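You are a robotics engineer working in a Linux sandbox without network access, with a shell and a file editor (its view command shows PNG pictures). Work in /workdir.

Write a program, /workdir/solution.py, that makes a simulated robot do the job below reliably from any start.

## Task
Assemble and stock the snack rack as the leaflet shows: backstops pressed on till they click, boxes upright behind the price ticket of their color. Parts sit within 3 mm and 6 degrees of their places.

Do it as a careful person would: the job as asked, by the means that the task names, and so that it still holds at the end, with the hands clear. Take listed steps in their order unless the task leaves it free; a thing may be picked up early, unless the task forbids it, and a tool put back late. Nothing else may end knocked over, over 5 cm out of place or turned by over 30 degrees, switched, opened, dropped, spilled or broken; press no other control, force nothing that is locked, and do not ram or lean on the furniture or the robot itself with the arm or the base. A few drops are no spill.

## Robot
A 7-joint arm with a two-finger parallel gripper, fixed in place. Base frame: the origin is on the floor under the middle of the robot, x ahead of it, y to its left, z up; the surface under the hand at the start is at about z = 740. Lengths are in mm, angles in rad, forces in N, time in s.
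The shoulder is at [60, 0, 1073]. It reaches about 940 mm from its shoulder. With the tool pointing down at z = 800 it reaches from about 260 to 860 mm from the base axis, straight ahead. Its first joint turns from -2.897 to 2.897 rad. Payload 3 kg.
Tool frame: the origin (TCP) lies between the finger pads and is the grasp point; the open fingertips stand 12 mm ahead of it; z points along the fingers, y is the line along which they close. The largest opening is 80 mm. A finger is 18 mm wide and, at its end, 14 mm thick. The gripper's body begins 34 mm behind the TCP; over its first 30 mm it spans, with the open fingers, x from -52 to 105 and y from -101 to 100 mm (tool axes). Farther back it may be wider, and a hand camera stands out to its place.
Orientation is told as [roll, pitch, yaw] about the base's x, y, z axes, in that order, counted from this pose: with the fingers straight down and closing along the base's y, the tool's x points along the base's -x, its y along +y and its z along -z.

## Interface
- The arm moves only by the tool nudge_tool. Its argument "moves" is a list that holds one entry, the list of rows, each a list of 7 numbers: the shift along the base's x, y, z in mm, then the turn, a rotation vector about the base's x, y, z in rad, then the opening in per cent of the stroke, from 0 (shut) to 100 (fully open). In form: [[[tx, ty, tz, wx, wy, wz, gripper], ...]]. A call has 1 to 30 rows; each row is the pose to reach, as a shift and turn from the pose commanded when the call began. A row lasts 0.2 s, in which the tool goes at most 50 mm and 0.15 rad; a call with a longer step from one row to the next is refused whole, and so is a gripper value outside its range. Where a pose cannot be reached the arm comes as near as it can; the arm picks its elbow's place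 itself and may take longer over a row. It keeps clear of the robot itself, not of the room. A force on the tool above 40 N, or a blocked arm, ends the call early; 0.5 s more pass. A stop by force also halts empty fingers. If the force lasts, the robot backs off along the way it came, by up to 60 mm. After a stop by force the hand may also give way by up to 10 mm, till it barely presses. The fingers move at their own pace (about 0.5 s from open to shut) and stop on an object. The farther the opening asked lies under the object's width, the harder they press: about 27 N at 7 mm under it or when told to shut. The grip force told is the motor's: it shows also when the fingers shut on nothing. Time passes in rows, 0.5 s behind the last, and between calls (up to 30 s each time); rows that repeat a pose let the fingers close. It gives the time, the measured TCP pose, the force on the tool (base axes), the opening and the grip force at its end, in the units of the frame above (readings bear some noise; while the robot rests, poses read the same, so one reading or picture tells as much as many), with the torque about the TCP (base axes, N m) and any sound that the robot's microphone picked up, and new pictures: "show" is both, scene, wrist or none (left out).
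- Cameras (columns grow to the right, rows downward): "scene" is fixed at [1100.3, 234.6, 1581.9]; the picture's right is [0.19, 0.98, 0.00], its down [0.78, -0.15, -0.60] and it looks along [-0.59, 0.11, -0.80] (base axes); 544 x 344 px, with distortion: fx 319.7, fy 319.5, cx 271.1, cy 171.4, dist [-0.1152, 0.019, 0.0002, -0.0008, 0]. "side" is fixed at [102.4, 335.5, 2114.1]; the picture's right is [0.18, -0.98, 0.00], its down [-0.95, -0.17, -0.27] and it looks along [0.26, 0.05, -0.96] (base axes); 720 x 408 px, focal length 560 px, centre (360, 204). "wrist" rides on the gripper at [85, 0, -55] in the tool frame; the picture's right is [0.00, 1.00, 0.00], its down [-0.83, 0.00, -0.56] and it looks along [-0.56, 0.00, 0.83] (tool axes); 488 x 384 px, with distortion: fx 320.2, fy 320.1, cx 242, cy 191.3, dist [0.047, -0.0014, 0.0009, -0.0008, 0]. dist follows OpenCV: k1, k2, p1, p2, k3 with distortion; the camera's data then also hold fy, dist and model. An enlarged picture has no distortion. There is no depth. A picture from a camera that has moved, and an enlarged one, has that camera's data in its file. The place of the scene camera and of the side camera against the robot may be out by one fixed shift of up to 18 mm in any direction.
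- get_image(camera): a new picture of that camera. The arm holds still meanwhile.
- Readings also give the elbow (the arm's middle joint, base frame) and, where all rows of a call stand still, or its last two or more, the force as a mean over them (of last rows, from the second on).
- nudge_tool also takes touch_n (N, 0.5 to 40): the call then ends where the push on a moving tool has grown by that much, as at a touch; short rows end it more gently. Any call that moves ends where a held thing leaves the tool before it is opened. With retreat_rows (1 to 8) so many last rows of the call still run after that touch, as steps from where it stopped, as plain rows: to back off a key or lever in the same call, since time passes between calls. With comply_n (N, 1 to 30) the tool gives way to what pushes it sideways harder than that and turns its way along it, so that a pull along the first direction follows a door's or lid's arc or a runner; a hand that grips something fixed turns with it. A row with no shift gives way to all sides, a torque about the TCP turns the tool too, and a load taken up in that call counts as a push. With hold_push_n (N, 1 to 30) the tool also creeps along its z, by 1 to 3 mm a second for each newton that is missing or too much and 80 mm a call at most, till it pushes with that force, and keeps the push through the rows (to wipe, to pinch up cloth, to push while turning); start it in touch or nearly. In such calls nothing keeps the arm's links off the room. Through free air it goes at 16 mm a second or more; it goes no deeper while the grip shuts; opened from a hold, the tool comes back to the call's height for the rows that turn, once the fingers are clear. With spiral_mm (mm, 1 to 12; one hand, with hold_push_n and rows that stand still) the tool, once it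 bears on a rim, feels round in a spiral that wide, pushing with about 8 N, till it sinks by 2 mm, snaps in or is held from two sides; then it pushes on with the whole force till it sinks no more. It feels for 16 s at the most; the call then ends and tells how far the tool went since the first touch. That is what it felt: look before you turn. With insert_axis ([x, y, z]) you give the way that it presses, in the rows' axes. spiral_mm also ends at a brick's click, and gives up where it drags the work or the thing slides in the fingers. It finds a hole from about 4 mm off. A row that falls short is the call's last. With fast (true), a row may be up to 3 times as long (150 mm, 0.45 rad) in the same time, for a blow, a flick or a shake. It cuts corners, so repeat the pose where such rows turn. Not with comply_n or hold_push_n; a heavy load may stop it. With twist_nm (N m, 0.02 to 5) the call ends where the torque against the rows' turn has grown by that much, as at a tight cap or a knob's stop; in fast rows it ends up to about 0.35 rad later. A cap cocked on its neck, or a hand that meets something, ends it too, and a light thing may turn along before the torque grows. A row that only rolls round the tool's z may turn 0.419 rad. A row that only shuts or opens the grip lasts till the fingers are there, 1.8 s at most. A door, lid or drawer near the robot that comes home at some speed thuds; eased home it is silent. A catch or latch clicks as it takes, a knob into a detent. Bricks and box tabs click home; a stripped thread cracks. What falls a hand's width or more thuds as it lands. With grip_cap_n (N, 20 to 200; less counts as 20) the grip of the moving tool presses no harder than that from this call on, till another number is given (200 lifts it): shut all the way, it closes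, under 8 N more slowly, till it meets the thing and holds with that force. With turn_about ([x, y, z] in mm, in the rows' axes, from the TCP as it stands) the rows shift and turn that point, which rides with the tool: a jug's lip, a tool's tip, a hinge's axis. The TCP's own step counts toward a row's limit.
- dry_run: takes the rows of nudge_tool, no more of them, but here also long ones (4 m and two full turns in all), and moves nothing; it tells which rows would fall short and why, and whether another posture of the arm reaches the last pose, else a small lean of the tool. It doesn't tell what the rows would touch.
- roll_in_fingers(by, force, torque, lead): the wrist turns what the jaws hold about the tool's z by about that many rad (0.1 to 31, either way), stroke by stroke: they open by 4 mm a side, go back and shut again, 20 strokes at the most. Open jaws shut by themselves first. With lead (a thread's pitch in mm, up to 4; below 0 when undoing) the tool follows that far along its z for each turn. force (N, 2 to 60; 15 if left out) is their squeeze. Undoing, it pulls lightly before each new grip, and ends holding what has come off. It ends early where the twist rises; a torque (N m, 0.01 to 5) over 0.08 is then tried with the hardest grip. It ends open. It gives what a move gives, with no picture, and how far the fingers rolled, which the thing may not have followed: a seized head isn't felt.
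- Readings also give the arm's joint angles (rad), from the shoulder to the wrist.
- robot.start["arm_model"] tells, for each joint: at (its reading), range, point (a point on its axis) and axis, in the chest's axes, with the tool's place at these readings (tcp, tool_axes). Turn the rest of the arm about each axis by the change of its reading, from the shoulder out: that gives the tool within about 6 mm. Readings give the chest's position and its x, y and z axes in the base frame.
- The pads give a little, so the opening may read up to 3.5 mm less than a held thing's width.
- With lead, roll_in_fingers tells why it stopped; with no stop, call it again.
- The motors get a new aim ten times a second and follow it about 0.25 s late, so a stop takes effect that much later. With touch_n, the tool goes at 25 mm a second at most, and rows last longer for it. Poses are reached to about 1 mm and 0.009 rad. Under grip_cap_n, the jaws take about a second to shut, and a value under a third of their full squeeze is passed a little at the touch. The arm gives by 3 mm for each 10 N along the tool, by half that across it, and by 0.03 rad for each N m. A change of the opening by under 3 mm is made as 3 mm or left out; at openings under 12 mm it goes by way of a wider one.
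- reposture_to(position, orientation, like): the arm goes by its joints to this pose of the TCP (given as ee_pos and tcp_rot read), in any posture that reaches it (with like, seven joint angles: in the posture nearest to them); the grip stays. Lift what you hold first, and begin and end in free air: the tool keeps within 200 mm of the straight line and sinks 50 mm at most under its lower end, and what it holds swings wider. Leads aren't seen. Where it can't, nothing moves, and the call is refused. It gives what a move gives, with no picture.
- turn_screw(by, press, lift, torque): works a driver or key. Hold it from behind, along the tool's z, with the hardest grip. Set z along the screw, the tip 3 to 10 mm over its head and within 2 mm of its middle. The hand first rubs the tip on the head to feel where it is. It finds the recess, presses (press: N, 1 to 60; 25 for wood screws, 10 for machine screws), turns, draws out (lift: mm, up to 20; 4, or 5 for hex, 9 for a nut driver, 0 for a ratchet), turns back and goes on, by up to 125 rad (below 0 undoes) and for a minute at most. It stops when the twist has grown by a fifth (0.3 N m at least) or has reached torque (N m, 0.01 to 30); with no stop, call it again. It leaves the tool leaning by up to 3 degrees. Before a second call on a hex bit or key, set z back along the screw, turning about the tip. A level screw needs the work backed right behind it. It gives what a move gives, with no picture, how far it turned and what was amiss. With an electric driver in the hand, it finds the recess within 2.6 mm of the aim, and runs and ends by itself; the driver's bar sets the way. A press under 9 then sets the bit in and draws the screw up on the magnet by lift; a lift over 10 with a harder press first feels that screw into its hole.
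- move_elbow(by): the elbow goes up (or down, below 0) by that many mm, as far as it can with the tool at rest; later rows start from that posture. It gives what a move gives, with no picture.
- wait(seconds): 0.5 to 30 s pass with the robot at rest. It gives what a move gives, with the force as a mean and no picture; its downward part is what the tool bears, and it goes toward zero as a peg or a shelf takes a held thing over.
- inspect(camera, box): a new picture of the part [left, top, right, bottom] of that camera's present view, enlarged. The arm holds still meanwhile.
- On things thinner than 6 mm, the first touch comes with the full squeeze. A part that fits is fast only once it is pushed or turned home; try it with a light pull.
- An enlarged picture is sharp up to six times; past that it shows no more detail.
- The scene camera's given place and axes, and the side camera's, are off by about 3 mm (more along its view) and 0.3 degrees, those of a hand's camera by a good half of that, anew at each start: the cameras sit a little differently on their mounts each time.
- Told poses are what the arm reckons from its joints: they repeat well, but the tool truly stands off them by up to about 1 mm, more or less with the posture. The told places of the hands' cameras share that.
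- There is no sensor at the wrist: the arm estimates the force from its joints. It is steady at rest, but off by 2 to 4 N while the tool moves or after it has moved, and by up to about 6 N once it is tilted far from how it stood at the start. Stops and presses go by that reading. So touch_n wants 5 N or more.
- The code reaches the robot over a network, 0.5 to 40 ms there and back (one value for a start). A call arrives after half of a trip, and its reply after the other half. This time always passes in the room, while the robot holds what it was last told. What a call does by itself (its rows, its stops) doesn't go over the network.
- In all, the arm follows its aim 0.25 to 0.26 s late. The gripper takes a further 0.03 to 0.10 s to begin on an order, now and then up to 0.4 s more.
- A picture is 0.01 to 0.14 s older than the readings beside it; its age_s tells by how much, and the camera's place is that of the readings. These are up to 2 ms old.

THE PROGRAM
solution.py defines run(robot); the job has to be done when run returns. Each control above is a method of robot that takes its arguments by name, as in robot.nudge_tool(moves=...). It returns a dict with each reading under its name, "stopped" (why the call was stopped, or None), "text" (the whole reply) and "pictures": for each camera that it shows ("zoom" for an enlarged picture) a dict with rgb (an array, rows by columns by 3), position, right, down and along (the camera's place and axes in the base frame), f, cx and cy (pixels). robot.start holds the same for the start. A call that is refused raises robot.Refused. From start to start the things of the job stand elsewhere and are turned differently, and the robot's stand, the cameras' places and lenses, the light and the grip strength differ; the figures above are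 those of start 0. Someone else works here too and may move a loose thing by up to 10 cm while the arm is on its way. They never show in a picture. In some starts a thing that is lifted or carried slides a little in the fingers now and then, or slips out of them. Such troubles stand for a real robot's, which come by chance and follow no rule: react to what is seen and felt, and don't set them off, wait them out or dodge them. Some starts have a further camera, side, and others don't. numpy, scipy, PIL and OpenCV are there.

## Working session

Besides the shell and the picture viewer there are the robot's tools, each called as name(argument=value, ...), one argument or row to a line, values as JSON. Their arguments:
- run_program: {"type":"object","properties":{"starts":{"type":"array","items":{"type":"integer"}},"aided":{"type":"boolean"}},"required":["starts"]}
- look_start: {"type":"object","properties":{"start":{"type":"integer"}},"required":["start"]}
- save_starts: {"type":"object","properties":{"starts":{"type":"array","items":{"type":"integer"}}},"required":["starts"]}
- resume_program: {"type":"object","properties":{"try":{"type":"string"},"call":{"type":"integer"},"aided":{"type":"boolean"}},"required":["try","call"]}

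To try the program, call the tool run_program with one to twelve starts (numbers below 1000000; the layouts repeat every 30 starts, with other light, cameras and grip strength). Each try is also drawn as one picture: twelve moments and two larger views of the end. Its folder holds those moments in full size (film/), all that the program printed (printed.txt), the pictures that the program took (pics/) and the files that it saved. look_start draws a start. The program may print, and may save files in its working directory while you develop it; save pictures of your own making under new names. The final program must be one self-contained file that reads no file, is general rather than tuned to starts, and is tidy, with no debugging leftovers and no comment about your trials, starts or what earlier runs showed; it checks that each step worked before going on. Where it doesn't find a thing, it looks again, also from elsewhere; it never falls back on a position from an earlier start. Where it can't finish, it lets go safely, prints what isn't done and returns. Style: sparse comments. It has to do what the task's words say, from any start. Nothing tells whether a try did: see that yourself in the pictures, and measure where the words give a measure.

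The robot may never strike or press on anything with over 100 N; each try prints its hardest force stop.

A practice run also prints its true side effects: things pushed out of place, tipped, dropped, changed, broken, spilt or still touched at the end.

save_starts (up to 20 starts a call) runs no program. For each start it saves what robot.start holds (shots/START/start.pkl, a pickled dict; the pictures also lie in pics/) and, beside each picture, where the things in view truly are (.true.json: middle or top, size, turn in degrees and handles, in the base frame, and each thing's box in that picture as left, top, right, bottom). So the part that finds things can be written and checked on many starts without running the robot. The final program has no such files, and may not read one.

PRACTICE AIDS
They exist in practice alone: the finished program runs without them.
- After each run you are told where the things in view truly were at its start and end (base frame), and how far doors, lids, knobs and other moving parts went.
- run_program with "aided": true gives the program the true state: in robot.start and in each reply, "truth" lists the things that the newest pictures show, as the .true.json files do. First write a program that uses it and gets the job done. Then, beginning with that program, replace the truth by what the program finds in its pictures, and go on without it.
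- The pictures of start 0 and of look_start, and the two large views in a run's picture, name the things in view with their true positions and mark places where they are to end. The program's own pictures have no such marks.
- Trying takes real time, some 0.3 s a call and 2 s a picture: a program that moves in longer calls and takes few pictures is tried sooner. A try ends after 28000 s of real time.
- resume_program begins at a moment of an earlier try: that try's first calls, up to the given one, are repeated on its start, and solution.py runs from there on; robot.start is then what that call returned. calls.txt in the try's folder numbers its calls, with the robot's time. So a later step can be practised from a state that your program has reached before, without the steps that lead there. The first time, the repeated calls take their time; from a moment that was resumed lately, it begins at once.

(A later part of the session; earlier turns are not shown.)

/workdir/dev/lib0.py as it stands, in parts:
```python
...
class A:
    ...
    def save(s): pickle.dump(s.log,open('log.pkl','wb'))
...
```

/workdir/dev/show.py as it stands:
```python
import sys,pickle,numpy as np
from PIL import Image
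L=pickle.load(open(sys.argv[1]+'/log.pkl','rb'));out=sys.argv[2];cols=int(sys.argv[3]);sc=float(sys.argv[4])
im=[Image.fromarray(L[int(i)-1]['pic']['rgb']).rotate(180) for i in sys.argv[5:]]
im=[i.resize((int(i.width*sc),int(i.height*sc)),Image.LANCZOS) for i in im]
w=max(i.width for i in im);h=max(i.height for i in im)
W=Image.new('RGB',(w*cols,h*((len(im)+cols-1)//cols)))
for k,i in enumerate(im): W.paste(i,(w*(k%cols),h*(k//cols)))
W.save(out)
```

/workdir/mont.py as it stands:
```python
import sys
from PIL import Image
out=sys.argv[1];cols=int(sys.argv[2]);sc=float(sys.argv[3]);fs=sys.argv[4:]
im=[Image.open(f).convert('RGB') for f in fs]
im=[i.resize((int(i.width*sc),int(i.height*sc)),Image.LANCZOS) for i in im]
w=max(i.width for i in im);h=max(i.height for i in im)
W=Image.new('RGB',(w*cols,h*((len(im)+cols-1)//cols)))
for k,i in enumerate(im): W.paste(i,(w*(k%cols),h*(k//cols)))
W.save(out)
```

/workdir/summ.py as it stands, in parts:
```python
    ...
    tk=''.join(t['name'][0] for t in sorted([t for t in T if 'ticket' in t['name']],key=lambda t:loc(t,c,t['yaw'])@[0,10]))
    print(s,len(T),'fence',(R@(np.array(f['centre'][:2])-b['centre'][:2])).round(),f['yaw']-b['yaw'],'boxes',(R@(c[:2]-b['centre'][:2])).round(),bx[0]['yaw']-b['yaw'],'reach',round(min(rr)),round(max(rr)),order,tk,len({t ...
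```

View /workdir/m.png

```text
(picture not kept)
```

View /workdir/m2.png

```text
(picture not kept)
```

```bash
cd /workdir
cat > dev/ortho.py <<'E'
import pickle,numpy as np,cv2
from PIL import Image
L=pickle.load(open('runs/004_start1/log.pkl','rb'))
def proj(p,X):
    d=X-p['position'];x=d@p['right'];y=d@p['down'];z=d@p['along'];x=x/z;y=y/z
    if 'dist' in p:
        k1,k2,p1,p2,k3=p['dist'];r=x*x+y*y;s=1+k1*r+k2*r*r
        x,y=x*s+2*p1*x*y+p2*(r+2*x*x),y*s+p1*(r+2*y*y)+2*p2*x*y
    return np.stack([p['f']*x+p['cx'],p.get('fy',p['f'])*y+p['cy']],-1)
a=np.radians(-35);R=np.array([[np.cos(a),-np.sin(a),0],[np.sin(a),np.cos(a),0],[0,0,1]]);c=np.array([562,383,740.])
def tri(obs):
    A=np.zeros((3,3));b=np.zeros(3)
    for i,u,v in obs:
        p=L[i-1]['pic'];u=487-u/1.1;v=383-v/1.1
        x=(u-p['cx'])/p['f'];y=(v-p['cy'])/p['f']
        if 'dist' in p: s=1+.047*(x*x+y*y);x/=s;y/=s
        d=p['right']*x+p['down']*y+p['along'];d/=np.linalg.norm(d)
        M=np.eye(3)-np.outer(d,d);A+=M;b+=M@p['position']
    return ((np.linalg.solve(A,b)-c)@R).round(1)
if __name__=='__main__':
    print('stud mid top',tri([(1,261,147),(7,806-536,150),(13,1411-1072,204),(15,200,631-423)]))
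    print('div slot rear top',tri([(1,205,121),(7,761-536,131),(13,1430-1072,166),(15,167,672-423)]))
    print('ticket mid top',tri([(1,263,331),(7,806-536,293),(13,1253-1072,204),(15,362,630-423)]))
    print('plate corner rear left',tri([(13,1423-1072,114),(7,674-536,137)]))
    print('wall rear top',tri([(13,1496-1072,338),(15,186,483-423)]))
    print('wall front top',tri([(13,1277-1072,350),(15,309,510-423)]))
    print('fence slot right end',tri([(13,1268-1072,356),(15,314,533-423),(7,983-536,252)]))
    for k in (0,1,5): print({a:b for a,b in L[k]['pic'].items() if a!='rgb'},L[k]['pic']['rgb'].shape,L[k]['p'])
    S=5;xs=np.arange(-135,135,1/S);ys=np.arange(95,-95,-1/S);X,Y=np.meshgrid(xs,ys)
    P=np.stack([X,Y,0*X+22],-1)@R.T+c
    out=np.zeros((*X.shape,3),np.uint8)
    for i in (1,2,3,4):
        uv=proj(L[i]['pic'],P).astype('f4');o=cv2.remap(L[i]['pic']['rgb'],uv,None,cv2.INTER_CUBIC);m=(uv[...,0]>2)&(uv[...,0]<485)&(uv[...,1]>2)&(uv[...,1]<380);out[m]=o[m]
    out=np.clip(out*1.7,0,255).astype('u1')
    for x in range(-130,131,10): cv2.line(out,((x+135)*S,0),((x+135)*S,12),(255,0,0));cv2.putText(out,str(x),((x+135)*S-12,26),0,.4,(0,0,255))
    for y in range(-90,91,10): cv2.line(out,(0,(95-y)*S),(12,(95-y)*S),(255,0,0));cv2.putText(out,str(y),(14,(95-y)*S+4),0,.4,(0,0,255))
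    Image.fromarray(out).save('m.png')
E
python3 dev/ortho.py; python3 dev/show.py runs/004_start1 m2.png 1 2 20
```

```text
stud mid top [-2.5 56.7 18.6]
div slot rear top [-42.1  76.4  21.4]
ticket mid top [ -2.5 -74.3  20.9]
plate corner rear left [-126.1   85.4    6.5]
wall rear top [119.9  75.   74. ]
wall front top [118.9 -37.6  46.5]
fence slot right end [117.2 -45.5  22.8]
{'position': array([ 567.1,  389.7, 1010.9]), 'right': array([-0.8133,  0.5817, -0.0064]), 'down': array([0.5817, 0.8133, 0.0056]), 'along': array([ 8.5e-03,  8.0e-04, -1.0e+00]), 'f': 320.2, 'cx': 242.0, 'cy': 191.3, 'fy': 320.1, 'dist': array([ 0.047 , -0.0014,  0.0009, -0.0008,  0.    ]), 'model': 'radial', 'age_s': 0.125} (384, 488, 3) [591.6 422.6 918.3]
{'position': array([ 567.1,  389.7, 1010.9]), 'right': array([-0.8133,  0.5818, -0.0064]), 'down': array([0.5817, 0.8133, 0.0056]), 'along': array([ 8.5e-03,  9.0e-04, -1.0e+00]), 'f': 651.6, 'cx': 481.6, 'cy': 383.7, 'age_s': 0.111} (385, 488, 3) [591.6 422.6 918.3]
{'position': array([ 567.1,  389.7, 1010.8]), 'right': array([-0.8133,  0.5818, -0.0064]), 'down': array([0.5818, 0.8133, 0.0055]), 'along': array([ 8.4e-03,  7.0e-04, -1.0e+00]), 'f': 644.6, 'cx': 239.7, 'cy': 191.3, 'age_s': 0.122} (385, 488, 3) [591.6 422.6 918.3]
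```

View /workdir/m.png

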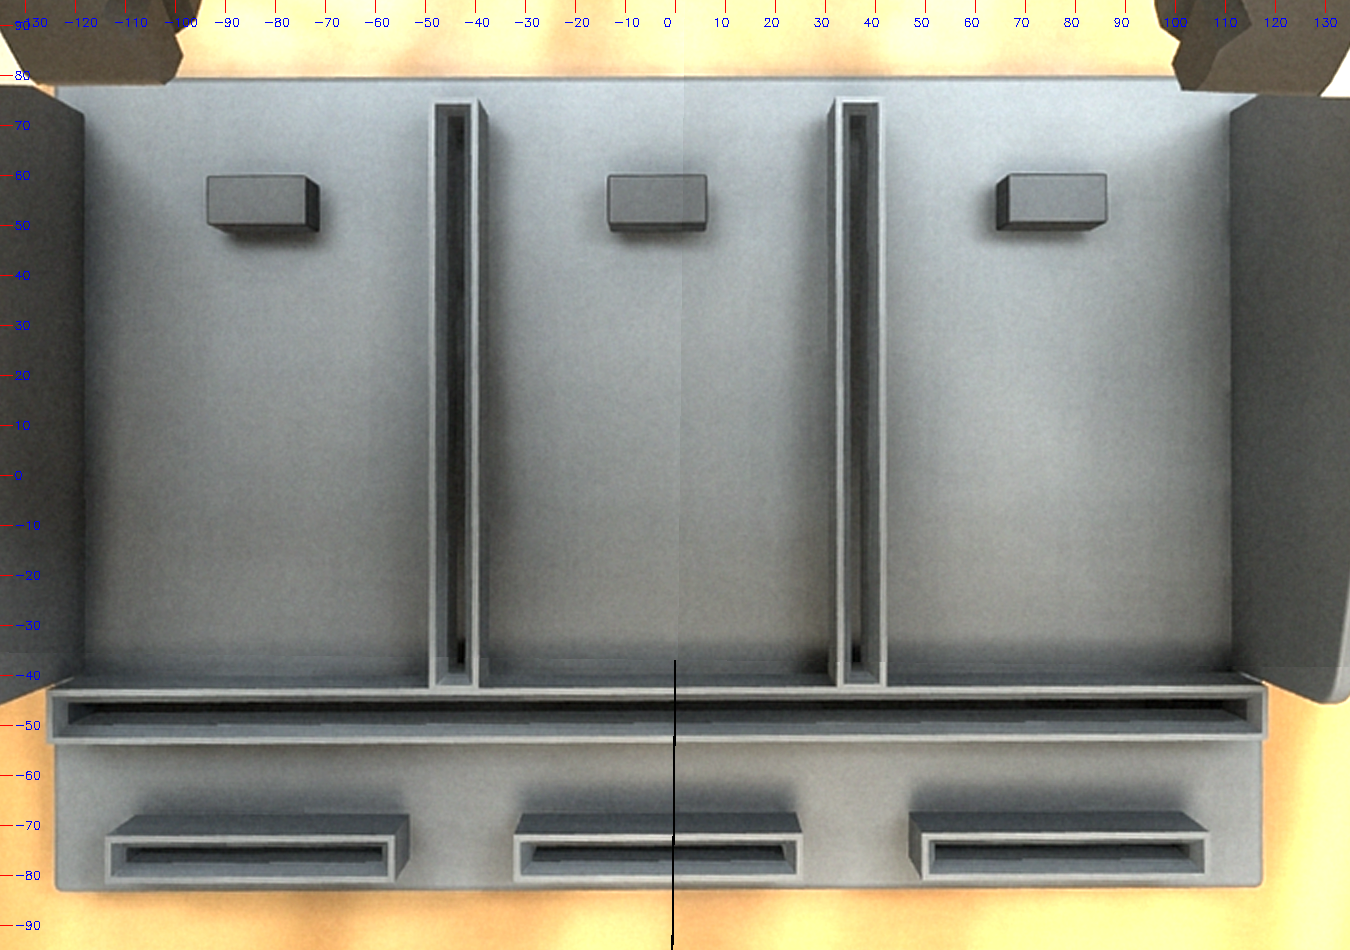

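View /workdir/m2.png

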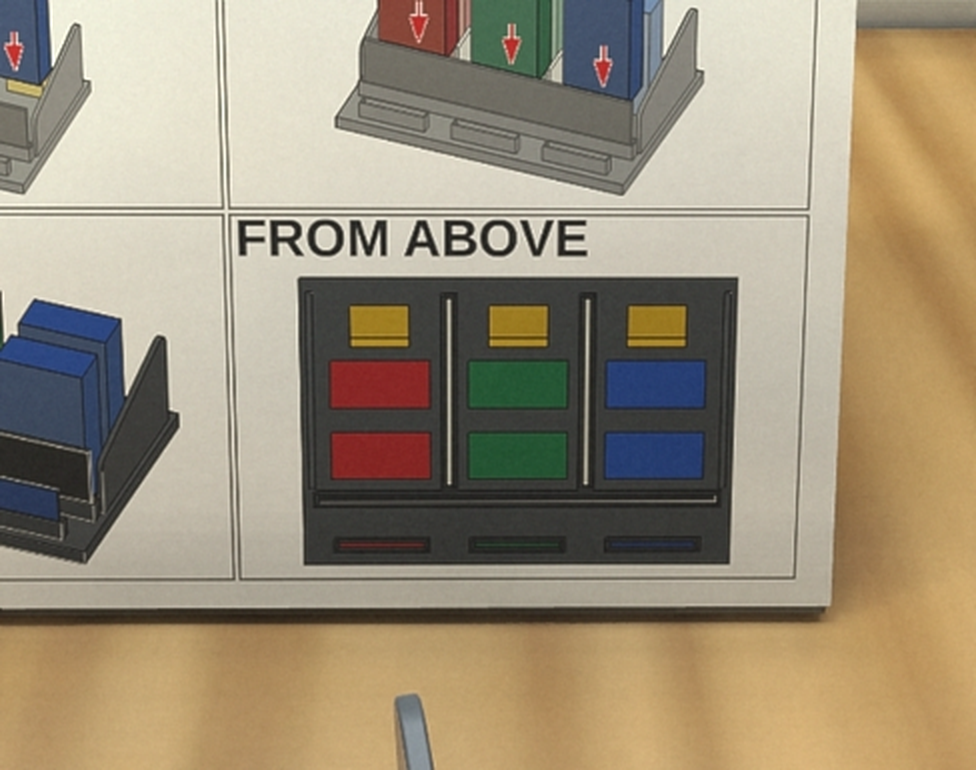

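```bash
cd /workdir; cat > dev/leaf.py <<'E'
import cv2,numpy as np
im=cv2.imread('m2.png')
H=cv2.getPerspectiveTransform(np.float32([[299,277.3],[737.5,277.3],[728.5,563.5],[304,563.3]]),np.float32([[0,0],[252,0],[252,170],[0,170]])*4+40)
o=cv2.warpPerspective(im,H,(1088,760),flags=cv2.INTER_CUBIC)
hsv=cv2.cvtColor(o,cv2.COLOR_BGR2HSV)
m=((hsv[...,1]>110)&(hsv[...,2]>60)).astype('u1');m=cv2.morphologyEx(m,cv2.MORPH_CLOSE,np.ones((7,7)))
n,l,st,c=cv2.connectedComponentsWithStats(m)
for s,k in zip(st[1:],c[1:]):
    if s[4]>300: print(np.round([(k[0]-40)/4-126,85-(k[1]-40)/4],1),s[2:4]/4)
g=hsv[...,2].astype(float)
for x in (544,544-160):
  pr=g[:,x-3:x+3].mean(1);d=np.gradient(pr);print([(round(85-(i-40)/4,1),int(d[i])) for i in range(1,759) if abs(d[i])>3.5 and abs(d[i])>=abs(d[i-1]) and abs(d[i])>abs(d[i+1])])
E
python3 dev/leaf.py
```

```text
[ 0.  56.9] [35.5 26. ]
[-80.3  56.8] [36.   25.75]
[80.1 56.9] [35.   25.75]
[-80.3  22.8] [59.25 29.25]
[80.1 23. ] [58.  28.5]
[ 0.1 22.9] [57.25 27.  ]
[-80.  -19.5] [59.25 29.25]
[ 80.1 -19.3] [58.25 28.25]
[  0.2 -19.2] [57.25 27.  ]
[-80.6 -73.5] [47.    3.25]
[(87.5, 4), (85.8, -22), (85.2, -23), (83.5, 5), (70.2, -3), (68.5, 17), (52.8, 5), (51.2, -14), (49.2, 14), (45.2, -19), (36.2, 6), (9.5, -5), (7.8, 3), (-6.2, 7), (-32.8, -7), (-34.2, 3), (-39.8, -5), (-41.2, 4), (-42.8, -4), (-46.0, 11), (-47.5, -8), (-50.8, 4), (-67.8, -4), (-72.5, 4), (-74.2, -4), (-78.8, 3), (-83.5, -5), (-85.5, 19), (-88.0, -4), (-93.2, -14)]
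[(87.5, 4), (85.8, -23), (85.2, -22), (83.5, 6), (77.0, -6), (72.5, 23), (70.8, -4), (-35.0, 7), (-36.8, -24), (-46.0, 7), (-48.2, -4), (-48.8, -4), (-51.2, 4), (-83.8, -5), (-85.5, 18), (-86.0, 19), (-88.0, -4), (-91.0, 3), (-93.5, -16)]
```

```bash
cd /workdir
cat > dev/lib0.py <<'E'
import numpy as np, pickle, time
from scipy.spatial.transform import Rotation as Ro
R0=np.diag([-1.,1,-1])
def rz(a): return Ro.from_rotvec([0,0,a]).as_matrix()
def toolR(yaw,pitch=0): return rz(yaw)@Ro.from_rotvec([0,pitch,0]).as_matrix()@R0
STD={'stopped','text','clock','ee_pos','tcp_rot','wrist_force','mean force','moment','width','finger_force','joint angles','elbow',"joints allow a turn about the tool's z of",'chest position','chest axes'}
class A:
    def __init__(s,robot):
        s.r=robot; s.g=100; s.upd(robot.start); s.log=[]; s.cp=s.p; s.cR=s.R
    def upd(s,o):
        s.o=o; s.p=np.array(o['ee_pos'],float); s.R=Ro.from_euler('xyz',o['tcp_rot']).as_matrix()@R0
    def go(s,p=None,R=None,g=None,step=40,hold=0,**k):
        p=s.cp if p is None else np.array(p,float); R=s.cR if R is None else R
        if g is not None: s.g=g/.8
        d=p-s.cp; w=Ro.from_matrix(R@s.cR.T).as_rotvec()
        n=int(max(1,np.ceil(np.linalg.norm(d)/step),np.ceil(np.linalg.norm(w)/.14)))
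        rows=[[*map(float,d*i/n),*map(float,w*i/n),s.g] for i in range(1,n+1)]
        rows+=[rows[-1]]*hold
        s.upd(s.r.nudge_tool(moves=[rows],**k))
        ex=[l for l in s.o['text'].split('\n') if l.split(':')[0] not in STD]
        print('go',p.round(1),k,'err',(s.p-p).round(1),Ro.from_matrix(s.R@R.T).as_rotvec().round(4),'F',s.o['wrist_force'],'w',s.o['width'],s.o['finger_force'],'t',s.o['clock'],s.o['stopped'],ex)
        s.cp,s.cR=p,R
        if s.o['stopped']: s.cp=s.p
        return s.o
    def pic(s,tag,box=None,cam='wrist'):
        o=s.r.get_image(camera=cam) if box is None else s.r.inspect(camera=cam,box=box)
        p=list(o['pictures'].values())[0]
        s.log.append(dict(tag=tag,pic=p,p=s.p,R=s.R,truth=o.get('truth'),w=s.o['width'],q=s.o['joint angles']))
        print('pic',len(s.log),tag)
        return o.get('truth')
    def view(s,tgt,yaw,dist,pitch=0):
        R=toolR(yaw,pitch)
        s.go(np.array(tgt)-R@(np.array([85,0,-55])+dist*np.array([-.5606,0,.8281])),R)
    def save(s): pickle.dump(s.log,open('log.pkl','wb'))
def find(T,n): return [t for t in T if n in t['name']]
E
cat dev/lib0.py > solution.py; cat >> solution.py <<'E'
def run(robot):
    a=A(robot)
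    try: job(a,robot)
    finally: a.save()
def job(a,robot):
    T=robot.start['truth']; Z=np.array([0,0,1.])
    b=find(T,'base')[0]; y=np.radians(b['yaw']); c=np.array([*b['centre'][:2],740.]); Y=y+np.pi/2
    B=lambda x,yy,z: c+rz(y)@[x,yy,z]
    def zoomat(X,r,tag,cam='scene'):
        p=robot.start['pictures'][cam]; d=X-p['position']; z=d@p['along']; u=p['f']*(d@p['right'])/z+p['cx']; v=p['f']*(d@p['down'])/z+p['cy']; k=r*p['f']/z
        try: a.pic(tag,[int(u-1.5*k),int(v-k),int(u+1.5*k),int(v+k)],cam)
        except robot.Refused as e: print(e)
    for r in (840,860,880,900,920,940,960):
        d=np.array([60+r*.9,r*.436,790])-a.p
        print(r,robot.dry_run(moves=[[[*d,0,0,.5,100]]]))
    def move(t,dst,dyaw,depth,op,gr,rel,pitch=0,press=6):
        h=t['size'][2]; ty=np.radians(t['yaw'])+np.pi/2+dyaw
        g=np.array([*t['centre'][:2],744+h-depth]); R=toolR(ty,pitch)
        a.go([*g[:2],900],R,op); a.go(g+45*Z); a.pic('pre '+t['name']); a.go(g,step=25); a.go(g=gr,hold=1)
        a.go(g+30*Z,step=15); H=max(870,740+(125 if h==100 else 95)+h-depth)
        a.go([*g[:2],H]); q=B(*dst,8+h-depth); R=toolR(Y+dyaw,pitch)
        a.go([*q[:2],H],R); a.pic('high '+t['name']); a.go(q+22*Z); a.pic('hover '+t['name'])
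        a.go(q-(3 if press<10 else 10)*Z,step=4,touch_n=press); print('   z above seat',a.p[2]-q[2])
        if 'tick' in t['name']: zoomat(a.p+40*Z,100,'tk'); zoomat(a.p+40*Z,100,'tk','side')
        a.go(g=rel,hold=1); a.go([*q[:2],900]); TT=a.pic('after '+t['name'])
        for u in TT:
            l=rz(-y)@(np.array(u['centre'])-c)
            if np.hypot(*(l[:2]-dst))<10 or 'base' in u['name']: print('   ',u['name'],l.round(1),u['yaw']-b['yaw'],u['tilt'])
    for t,x in zip(find(T,'divider'),(-40,40)): move(t,(x,18),0,8,30,0,16)
    for t,x in zip(find(T,'backstop'),(-80,0,80)): move(t,(x,57),0,16,55,0,46,press=30) if 0 else move(dict(t,centre=np.array(t['centre'])+rz(np.radians(t['yaw']))@[0,-9.5,0]),(x,47.5),0,16,55,0,46,press=30)
    move(find(T,'fence')[0],(0,-46.5),np.pi/2,7,30,0,16)
    for k,yy in enumerate((23,-19.2)):
        for n,x in zip(('raisins','mints','almonds'),(-80,0,80)): move(find(T,n)[1-k],(x,yy),0,7,74,55,64)
    for n,x in zip(('blue','red','green'),(80,-80,0)): move(find(T,n+' price')[0],(x,-73.5),0,4,66,47,58,pitch=-.38)
E
```

```text
(no output)
```

run_program(
  starts=[3],
  aided=true,
)

```text
start 3: the program ran to its end; ended at 230 s after 238 calls; force stops 2, the hardest at 48 N; side effects: none; picture: runs/005_start3/film.png
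truly, at the start (base frame, mm): snack rack base middle [431.0, 380.0, 780.0], turned -51.0 degrees; front fence middle [728.0, 242.0, 770.0], turned -45.0 degrees; lane divider middle [566.0, 220.0, 773.0], turned -45.0 degrees; lane divider middle [605.0, 182.0, 773.0], turned -45.0 degrees; red price ticket middle [690.0, 111.0, 762.0], turned -45.0 degrees; green price ticket middle [732.0, 154.0, 762.0], turned -45.0 degrees; blue price ticket middle [648.0, 69.0, 762.0], turned -45.0 degrees; box of raisins middle [281.0, 680.0, 794.0], turned -42.0 degrees; box of raisins middle [295.0, 560.0, 794.0], turned -42.0 degrees; box of mints middle [348.0, 620.0, 794.0], turned -42.0 degrees; box of mints middle [161.0, 680.0, 794.0], turned -42.0 degrees; box of almonds middle [214.0, 740.0, 794.0], turned -42.0 degrees; box of almonds middle [228.0, 620.0, 794.0], turned -42.0 degrees; backstop middle [106.0, 616.0, 776.0], turned -42.0 degrees; backstop middle [171.0, 557.0, 776.0], turned -42.0 degrees; backstop middle [237.0, 498.0, 776.0], turned -42.0 degrees
truly, at the end (base frame, mm): snack rack base middle [403.0, 415.0, 780.0], turned -55.0 degrees; front fence middle [366.0, 389.0, 778.0], turned -55.0 degrees; lane divider middle [394.0, 458.0, 781.0], turned -55.0 degrees; lane divider middle [440.0, 394.0, 781.0], turned -55.0 degrees; red price ticket middle [298.0, 381.0, 741.0], turned -53.0 degrees; green price ticket middle [372.0, 333.0, 784.0], turned -51.0 degrees; blue price ticket middle [389.0, 307.0, 770.0], turned -55.0 degrees; box of raisins middle [341.0, 469.0, 802.0], turned -55.0 degrees; box of raisins middle [374.0, 493.0, 802.0], turned -55.0 degrees; box of mints middle [386.0, 407.0, 802.0], turned -55.0 degrees; box of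 mints middle [419.0, 431.0, 802.0], turned -55.0 degrees; box of almonds middle [438.0, 342.0, 802.0], turned -71.0 degrees; box of almonds middle [470.0, 360.0, 802.0], turned -54.0 degrees; backstop middle [403.0, 513.0, 785.0], turned -54.0 degrees; backstop middle [450.0, 448.0, 784.0], turned -55.0 degrees; backstop middle [496.0, 382.0, 784.0], turned -55.0 degrees
.0068 -0.0215  0.0019] F [-2.0, -1.8, -0.9] w 57.8 0.0 t 213.4 None ['stops so far: 2, the hardest at 48 N']
pic 60 after red price ticket
    snack rack base [-44.8   0.3  40. ] -4.0 0
go [732. 154. 900.] {} err [ 0.1 -0.1 -0.6] [ 0.0148 -0.0263  0.0071] F [-2.2, -0.6, 0.4] w 65.7 0.2 t 216.3 None ['stops so far: 2, the hardest at 48 N']
go [732. 154. 821.] {} err [-0.1  0.2 -0.3] [ 0.0133 -0.0249  0.0032] F [-1.5, -0.8, -0.6] w 65.7 0.0 t 217.4 None ['stops so far: 2, the hardest at 48 N']
pic 61 pre green price ticket
go [732. 154. 776.] {} err [-0.3  0.9  0. ] [ 0.0133 -0.0249  0.0052] F [-2.9, -0.6, -0.1] w 65.7 0.0 t 218.3 None ['stops so far: 2, the hardest at 48 N']
go [732. 154. 776.] {} err [-0.5  0.3 -0.2] [ 0.0133 -0.0249  0.0052] F [-3.7, -0.5, -1.0] w 49.6 19.2 t 219.7 None ['stops so far: 2, the hardest at 48 N']
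go [732. 154. 806.] {} err [-0.5 -0.1 -0.3] [ 0.0119 -0.0235  0.0052] F [-3.3, 0.4, 0.4] w 49.6 19.6 t 220.6 None ['stops so far: 2, the hardest at 48 N']
go [732. 154. 870.] {} err [-1.  -0.7  0.7] [ 0.0133 -0.0249  0.0052] F [-0.7, -1.6, 1.0] w 49.6 18.6 t 221.5 None ['stops so far: 2, the hardest at 48 N']
go [373.9 333.7 870. ] {} err [-1.1 -0.7  0.5] [ 0.0077 -0.0299 -0.0001] F [-1.6, -1.9, -1.1] w 49.6 18.9 t 224.2 None ['stops so far: 2, the hardest at 48 N']
pic 62 high green price ticket
go [373.9 333.7 802. ] {} err [-0.2  1.3  8.4] [ 0.0129 -0.0333  0.0017] F [-1.4, 1.2, 24.9] w 49.8 19.6 t 225.4 None ['stops so far: 2, the hardest at 48 N']
pic 63 hover green price ticket
go [373.9 333.7 777. ] {'touch_n': 6} err [ 0.2 -0.  21.7] [ 0.0108 -0.0235  0.0046] F [-0.6, 1.4, -0.3] w 50.0 20.2 t 226.5 stopped in row 3: the force on the tool changed by as much as was asked; the commanded pose now lies on the row's line, as far along as the tool got ['stops so far: 2, the hardest at 48 N', "stopped in row 3: the force on the tool changed by as much as was asked; the commanded pose now lies on the row's line, as far along as the tool got"]
   z above seat 18.700000000000045
pic 64 tk
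pic 65 tk
go [374.1 333.7 798.7] {} err [-0.8  0.3  1. ] [ 0.0108 -0.0234  0.0066] F [-0.9, 0.4, -1.5] w 58.0 0.1 t 227.7 None ['stops so far: 2, the hardest at 48 N']
go [373.9 333.7 900. ] {} err [-1.3  0.3  0.5] [ 0.0099 -0.0268  0.0035] F [-3.5, -1.9, -0.7] w 58.0 0.0 t 229.5 None ['stops so far: 2, the hardest at 48 N']
pic 66 after green price ticket
    snack rack base [-44.8   0.3  40. ] -4.0 0
    green price ticket [ -0.6 -75.4  44. ] 0.0 6
```

```bash
cd /workdir; f=runs/005_start3/printed.txt; head -7 $f | cut -c1-420; sed -n 8,22p $f | cut -c1-200; echo; grep -v "^pic" $f | tail -n +20 | grep -v "{} err.*None \[\]" | grep -v "{} err.*None \['stops so far[^']*'\]" | sed 's/stopped in row .: the force on the tool changed by as much as was asked; the commanded pose now lies on the row.s line, as far along as the tool got/TOUCH/g; s/\[ *-\?0\.[0-9 ]\{4\}[^]]*\]//' | cut -c1-260 | head -62
```

```text
840 {'stopped': None, 'text': 'would fall short: row 1 (row 1: the arm is stretched; short by 41.0 mm and 0.035 rad; no clear posture reaches the last pose from here)', 'would fall short': 'row 1 (row 1: the arm is stretched; short by 41.0 mm and 0.035 rad; no clear posture reaches the last pose from here)', 'truth': [{'name': 'snack rack base', 'centre': [431.0, 380.0, 780.0], 'size': [252.0, 170.0, 80.0], 'yaw': -5
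860 {'stopped': None, 'text': 'would fall short: row 1 (row 1: the arm is stretched; short by 62.0 mm and 0.052 rad; no clear posture reaches the last pose from here)', 'would fall short': 'row 1 (row 1: the arm is stretched; short by 62.0 mm and 0.052 rad; no clear posture reaches the last pose from here)', 'truth': [{'name': 'snack rack base', 'centre': [431.0, 380.0, 780.0], 'size': [252.0, 170.0, 80.0], 'yaw': -5
880 {'stopped': None, 'text': 'would fall short: row 1 (row 1: the arm is stretched; short by 84.0 mm and 0.07 rad; no clear posture reaches the last pose from here)', 'would fall short': 'row 1 (row 1: the arm is stretched; short by 84.0 mm and 0.07 rad; no clear posture reaches the last pose from here)', 'truth': [{'name': 'snack rack base', 'centre': [431.0, 380.0, 780.0], 'size': [252.0, 170.0, 80.0], 'yaw': -51.
900 {'stopped': None, 'text': 'would fall short: row 1 (row 1: the arm is stretched; short by 106.0 mm and 0.07 rad; no clear posture reaches the last pose from here)', 'would fall short': 'row 1 (row 1: the arm is stretched; short by 106.0 mm and 0.07 rad; no clear posture reaches the last pose from here)', 'truth': [{'name': 'snack rack base', 'centre': [431.0, 380.0, 780.0], 'size': [252.0, 170.0, 80.0], 'yaw': -5
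920 {'stopped': None, 'text': 'would fall short: row 1 (row 1: the arm is stretched; short by 127.0 mm and 0.087 rad; no clear posture reaches the last pose from here)', 'would fall short': 'row 1 (row 1: the arm is stretched; short by 127.0 mm and 0.087 rad; no clear posture reaches the last pose from here)', 'truth': [{'name': 'snack rack base', 'centre': [431.0, 380.0, 780.0], 'size': [252.0, 170.0, 80.0], 'yaw': 
940 {'stopped': None, 'text': 'would fall short: row 1 (row 1: the arm is stretched; short by 148.0 mm and 0.105 rad; no clear posture reaches the last pose from here)', 'would fall short': 'row 1 (row 1: the arm is stretched; short by 148.0 mm and 0.105 rad; no clear posture reaches the last pose from here)', 'truth': [{'name': 'snack rack base', 'centre': [431.0, 380.0, 780.0], 'size': [252.0, 170.0, 80.0], 'yaw': 
960 {'stopped': None, 'text': 'would fall short: row 1 (row 1: the arm is stretched; short by 169.0 mm and 0.122 rad; no clear posture reaches the last pose from here)', 'would fall short': 'row 1 (row 1: the arm is stretched; short by 169.0 mm and 0.122 rad; no clear posture reaches the last pose from here)', 'truth': [{'name': 'snack rack base', 'centre': [431.0, 380.0, 780.0], 'size': [252.0, 170.0, 80.0], 'yaw': 
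go [566. 220. 900.] {} err [-0.9  0.7  0.7] [ 0.0028 -0.0014  0.0006] F [-2.0, -0.4, -0.2] w 29.5 0.0 t 3.0 None []
go [566. 220. 839.] {} err [ 0.2  0.3 -0.1] [ 0.0014  0.0014 -0.0004] F [-3.1, 1.5, 1.8] w 29.5 0.2 t 4.7 None []
pic 1 pre lane divider
go [566. 220. 794.] {} err [ 0.1  0.  -0.2] [ 0.0014  0.0014 -0.0004] F [-1.5, -0.4, 1.1] w 29.5 0.0 t 5.6 None []
go [566. 220. 794.] {} err [ 0.2 -0.1 -0.2] [0.     0.     0.0016] F [-0.8, -1.2, 1.1] w 3.0 23.9 t 6.8 None []
go [566. 220. 824.] {} err [-0.1  0.  -0.2] [ 0.0007  0.0007 -0.0004] F [-2.0, 0.0, -0.9] w 3.0 24.0 t 7.7 None []
go [566. 220. 885.] {} err [-0.5  0.1  0.1] [ 0.0014  0.0028 -0.0004] F [-2.4, -2.4, -1.1] w 3.0 24.5 t 8.6 None []
go [419.8 422.4 885. ] {} err [-0.2  0.2 -0.3] [0.0031 0.0025 0.0053] F [-2.4, -1.3, 0.1] w 3.0 24.3 t 10.6 None []
pic 2 high lane divider
go [419.8 422.4 820. ] {} err [ 0.8 -0.8  0.7] [-0.0003 -0.0028 -0.0057] F [-1.6, 1.3, 0.1] w 3.0 23.8 t 11.6 None []
pic 3 hover lane divider
go [419.8 422.4 795. ] {'touch_n': 6} err [ 0.8 -0.3  6.7] [-0.0023 -0.0019  0.0003] F [-2.3, 1.0, -0.6] w 3.0 24.0 t 13.6 stopped in row 7: the force on the tool changed by as much as was asked; the 
   z above seat 3.7000000000000455
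go [420.6 422.1 801.7] {} err [-1.  -0.1  0.1] [-0.0016 -0.0013  0.0003] F [-1.8, 1.7, -1.2] w 15.9 0.1 t 14.7 None []
go [419.8 422.4 900. ] {} err [-0.7 -0.1  0.6] [-0.0003 -0.0028  0.0003] F [-0.3, 0.6, -0.8] w 15.9 0.1 t 15.9 None []

    snack rack base [ 0.  0. 40.] 0.0 0
    lane divider [-38.2  18.   41. ] 0.0 2
go [470.2 360.2 795. ] {'touch_n': 6} err  [-0.0013  0.0016  0.0023] F [-2.5, -0.5, 1.5] w 3.0 24.0 t 27.1 TOUCH ["TOUCH"]
   z above seat 15.700000000000045
    snack rack base [ 0.  0. 40.] 0.0 0
    lane divider [39.3 18.4 41. ] 0.0 2
go [417.6 472.1 786. ] {'touch_n': 30} err [ 0.5 -0.9 15.9]  F [-2.5, -0.9, 1.4] w 34.0 24.5 t 42.4 stopped in row 6: the force on the tool passed its limit at 40 N (the readings are from after the stop); the commanded pose is now the measured one ['stops so f
   z above seat 5.899999999999977
    snack rack base [ 0.  0. 40.] 0.0 0
    backstop [-79.9  57.   45. ] 1.0 0
go [467.9 409.9 786. ] {'touch_n': 30} err [ 1.  -0.5 12.7]  F [-2.0, -2.2, -0.2] w 34.0 23.9 t 57.7 TOUCH ['heard: snap', 'stops so far: 1, the hardest at 40 N', "TOUCH"]
   z above seat 2.7000000000000455
    snack rack base [ 0.  0. 40.] 0.0 0
    backstop  0.0 0
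go [518.3 347.7 786. ] {'touch_n': 30} err [ 0.4 -0.6 14.5]  F [-1.8, -2.1, 1.6] w 34.0 23.9 t 72.7 TOUCH ['heard: snap', 'stops so far: 1, the hardest at 40 N', "TOUCH"]
   z above seat 4.5
    snack rack base [ 0.  0. 40.] 0.0 0
    backstop [80.  57.5 44. ] 0.0 0
go [394.9 350.7 790. ] {'touch_n': 6} err [0.9 1.5 6.4]  F [-3.3, -1.8, 2.7] w 4.0 24.6 t 88.3 TOUCH ['stops so far: 1, the hardest at 40 N', "TOUCH"]
   z above seat 3.3999999999999773
    snack rack base [ 0.  0. 40.] 0.0 0
    front fence [ -0.3 -44.8  38. ] 0.0 0
go [398.5 456.6 838. ] {'touch_n': 6} err [-1.6 -0.1  7.1]  F [-2.4, 0.3, 2.6] w 57.5 9.0 t 102.6 TOUCH ['stops so far: 1, the hardest at 40 N', "TOUCH"]
   z above seat 4.100000000000023
    snack rack base [ 0.  0. 40.] 0.0 0
    box of raisins [-81.2  22.   62. ] 0.0 0
go [448.9 394.5 838. ] {'touch_n': 6} err [0.2 0.5 7.2]  F [-0.1, -1.0, 0.5] w 57.5 8.5 t 118.2 TOUCH ['stops so far: 1, the hardest at 40 N', "TOUCH"]
   z above seat 4.2000000000000455
    snack rack base [ 0.  0. 40.] 0.0 0
    box of mints [-1.7 23.3 62. ] 0.0 0
go [499.2 332.3 838. ] {'touch_n': 6} err [-0.4 -0.6  7.2]  F [-0.6, -1.9, 2.6] w 57.5 9.1 t 132.8 TOUCH ['stops so far: 1, the hardest at 40 N', "TOUCH"]
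   z above seat 4.2000000000000455
    snack rack base [ 0.  0. 40.] 0.0 0
    box of almonds [80.1 22.6 62. ] 0.0 0
go [365.7 430.1 838. ] {'touch_n': 6} err [0.3 0.6 6.7]  F [-1.2, -0.6, 1.5] w 57.5 9.3 t 147.9 TOUCH ['stops so far: 1, the hardest at 40 N', "TOUCH"]
   z above seat 3.7000000000000455
    snack rack base [ 0.  0. 40.] 0.0 0
    box of raisins [-80.5 -18.4  62. ] 0.0 0
go [416.1 367.9 838. ] {'touch_n': 6} err [0.2 0.2 7.4]  F [-2.9, 1.3, 0.6] w 57.5 9.6 t 161.8 TOUCH ['stops so far: 1, the hardest at 40 N', "TOUCH"]
   z above seat 4.399999999999977
    snack rack base [ 0.  0. 40.] 0.0 0
    box of mints [ -0.9 -18.6  62. ] 0.0 0
go [466.4 305.7 838. ] {'touch_n': 6} err [-1.1  0.2  6. ]  F [-2.1, 0.4, -1.4] w 57.4 9.0 t 178.9 TOUCH ['stops so far: 1, the hardest at 40 N', "TOUCH"]
   z above seat 3.0
    snack rack base [ 0.  0. 40.] 0.0 0
    box of almonds [ 78.1 -19.5  62. ] 0.0 0
go [424.2 271.6 777. ] {'touch_n': 6} err [ 0.8 -0.3 18.4]  F [-1.7, 0.9, -1.4] w 49.6 19.2 t 193.3 TOUCH ['stops so far: 1, the hardest at 40 N', "TOUCH"]
   z above seat 15.399999999999977
    snack rack base [ 0.  0. 40.] 0.0 0
    blue price ticket [ 80.2 -72.6  30. ] 0.0 0
go [323.5 395.9 870. ] {} err [115.2 -93.2   8.8]  F [-0.9, -3.8, -2.3] w 49.8 13.9 t 207.8 stopped in row 10: the force on the tool passed its limit at 48 N (the readings are from after the stop); the commanded pose is now the measured one ['stops so far: 2, 
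go [323.5 395.9 777. ] {'touch_n': 6} err  [ 0.0093 -0.0246  0.0029] F [-2.1, -1.6, 2.7] w 49.7 19.2 t 210.7 TOUCH ['stops so far: 2, the hardest at 48 N', "TOUCH"]
   z above seat 16.299999999999955
    snack rack base [-44.8   0.3  40. ] -4.0 0
go [373.9 333.7 777. ] {'touch_n': 6} err [ 0.2 -0.  21.7]  F [-0.6, 1.4, -0.3] w 50.0 20.2 t 226.5 TOUCH ['stops so far: 2, the hardest at 48 N', "TOUCH"]
   z above seat 18.700000000000045
    snack rack base [-44.8   0.3  40. ] -4.0 0
    green price ticket [ -0.6 -75.4  44. ] 0.0 6
```

View /workdir/runs/005_start3/film.png

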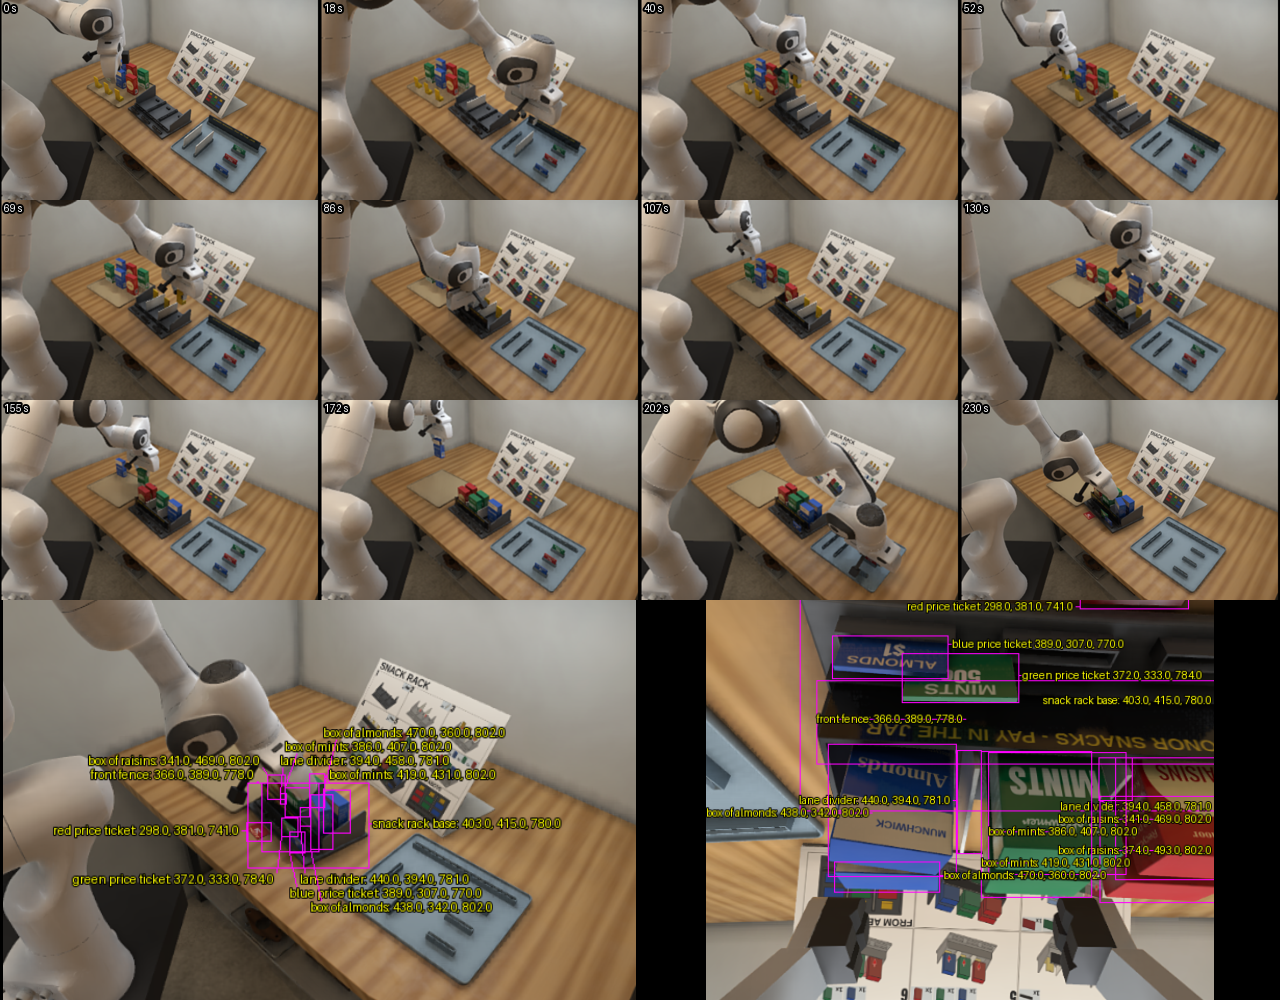

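```bash
cd /workdir
grep "^pic" runs/005_start3/printed.txt | sed -n '49,56p'; python3 dev/show.py runs/005_start3 m.png 4 .8 1 3 9 11 21 23 37 39 49 51 50 48; python3 - <<'E'
import pickle
from PIL import Image
L=pickle.load(open('runs/005_start3/log.pkl','rb'))
W=Image.new('RGB',(1300,480));x=0
for l in [l for l in L if l['tag']=='tk'][:2]:
    i=Image.fromarray(l['pic']['rgb']);W.paste(i,(x,0));x+=i.width
W.save('m2.png')
E
```

```text
pic 49 pre blue price ticket
pic 50 high blue price ticket
pic 51 hover blue price ticket
pic 52 tk
pic 53 tk
pic 54 after blue price ticket
pic 55 pre red price ticket
pic 56 high red price ticket
```

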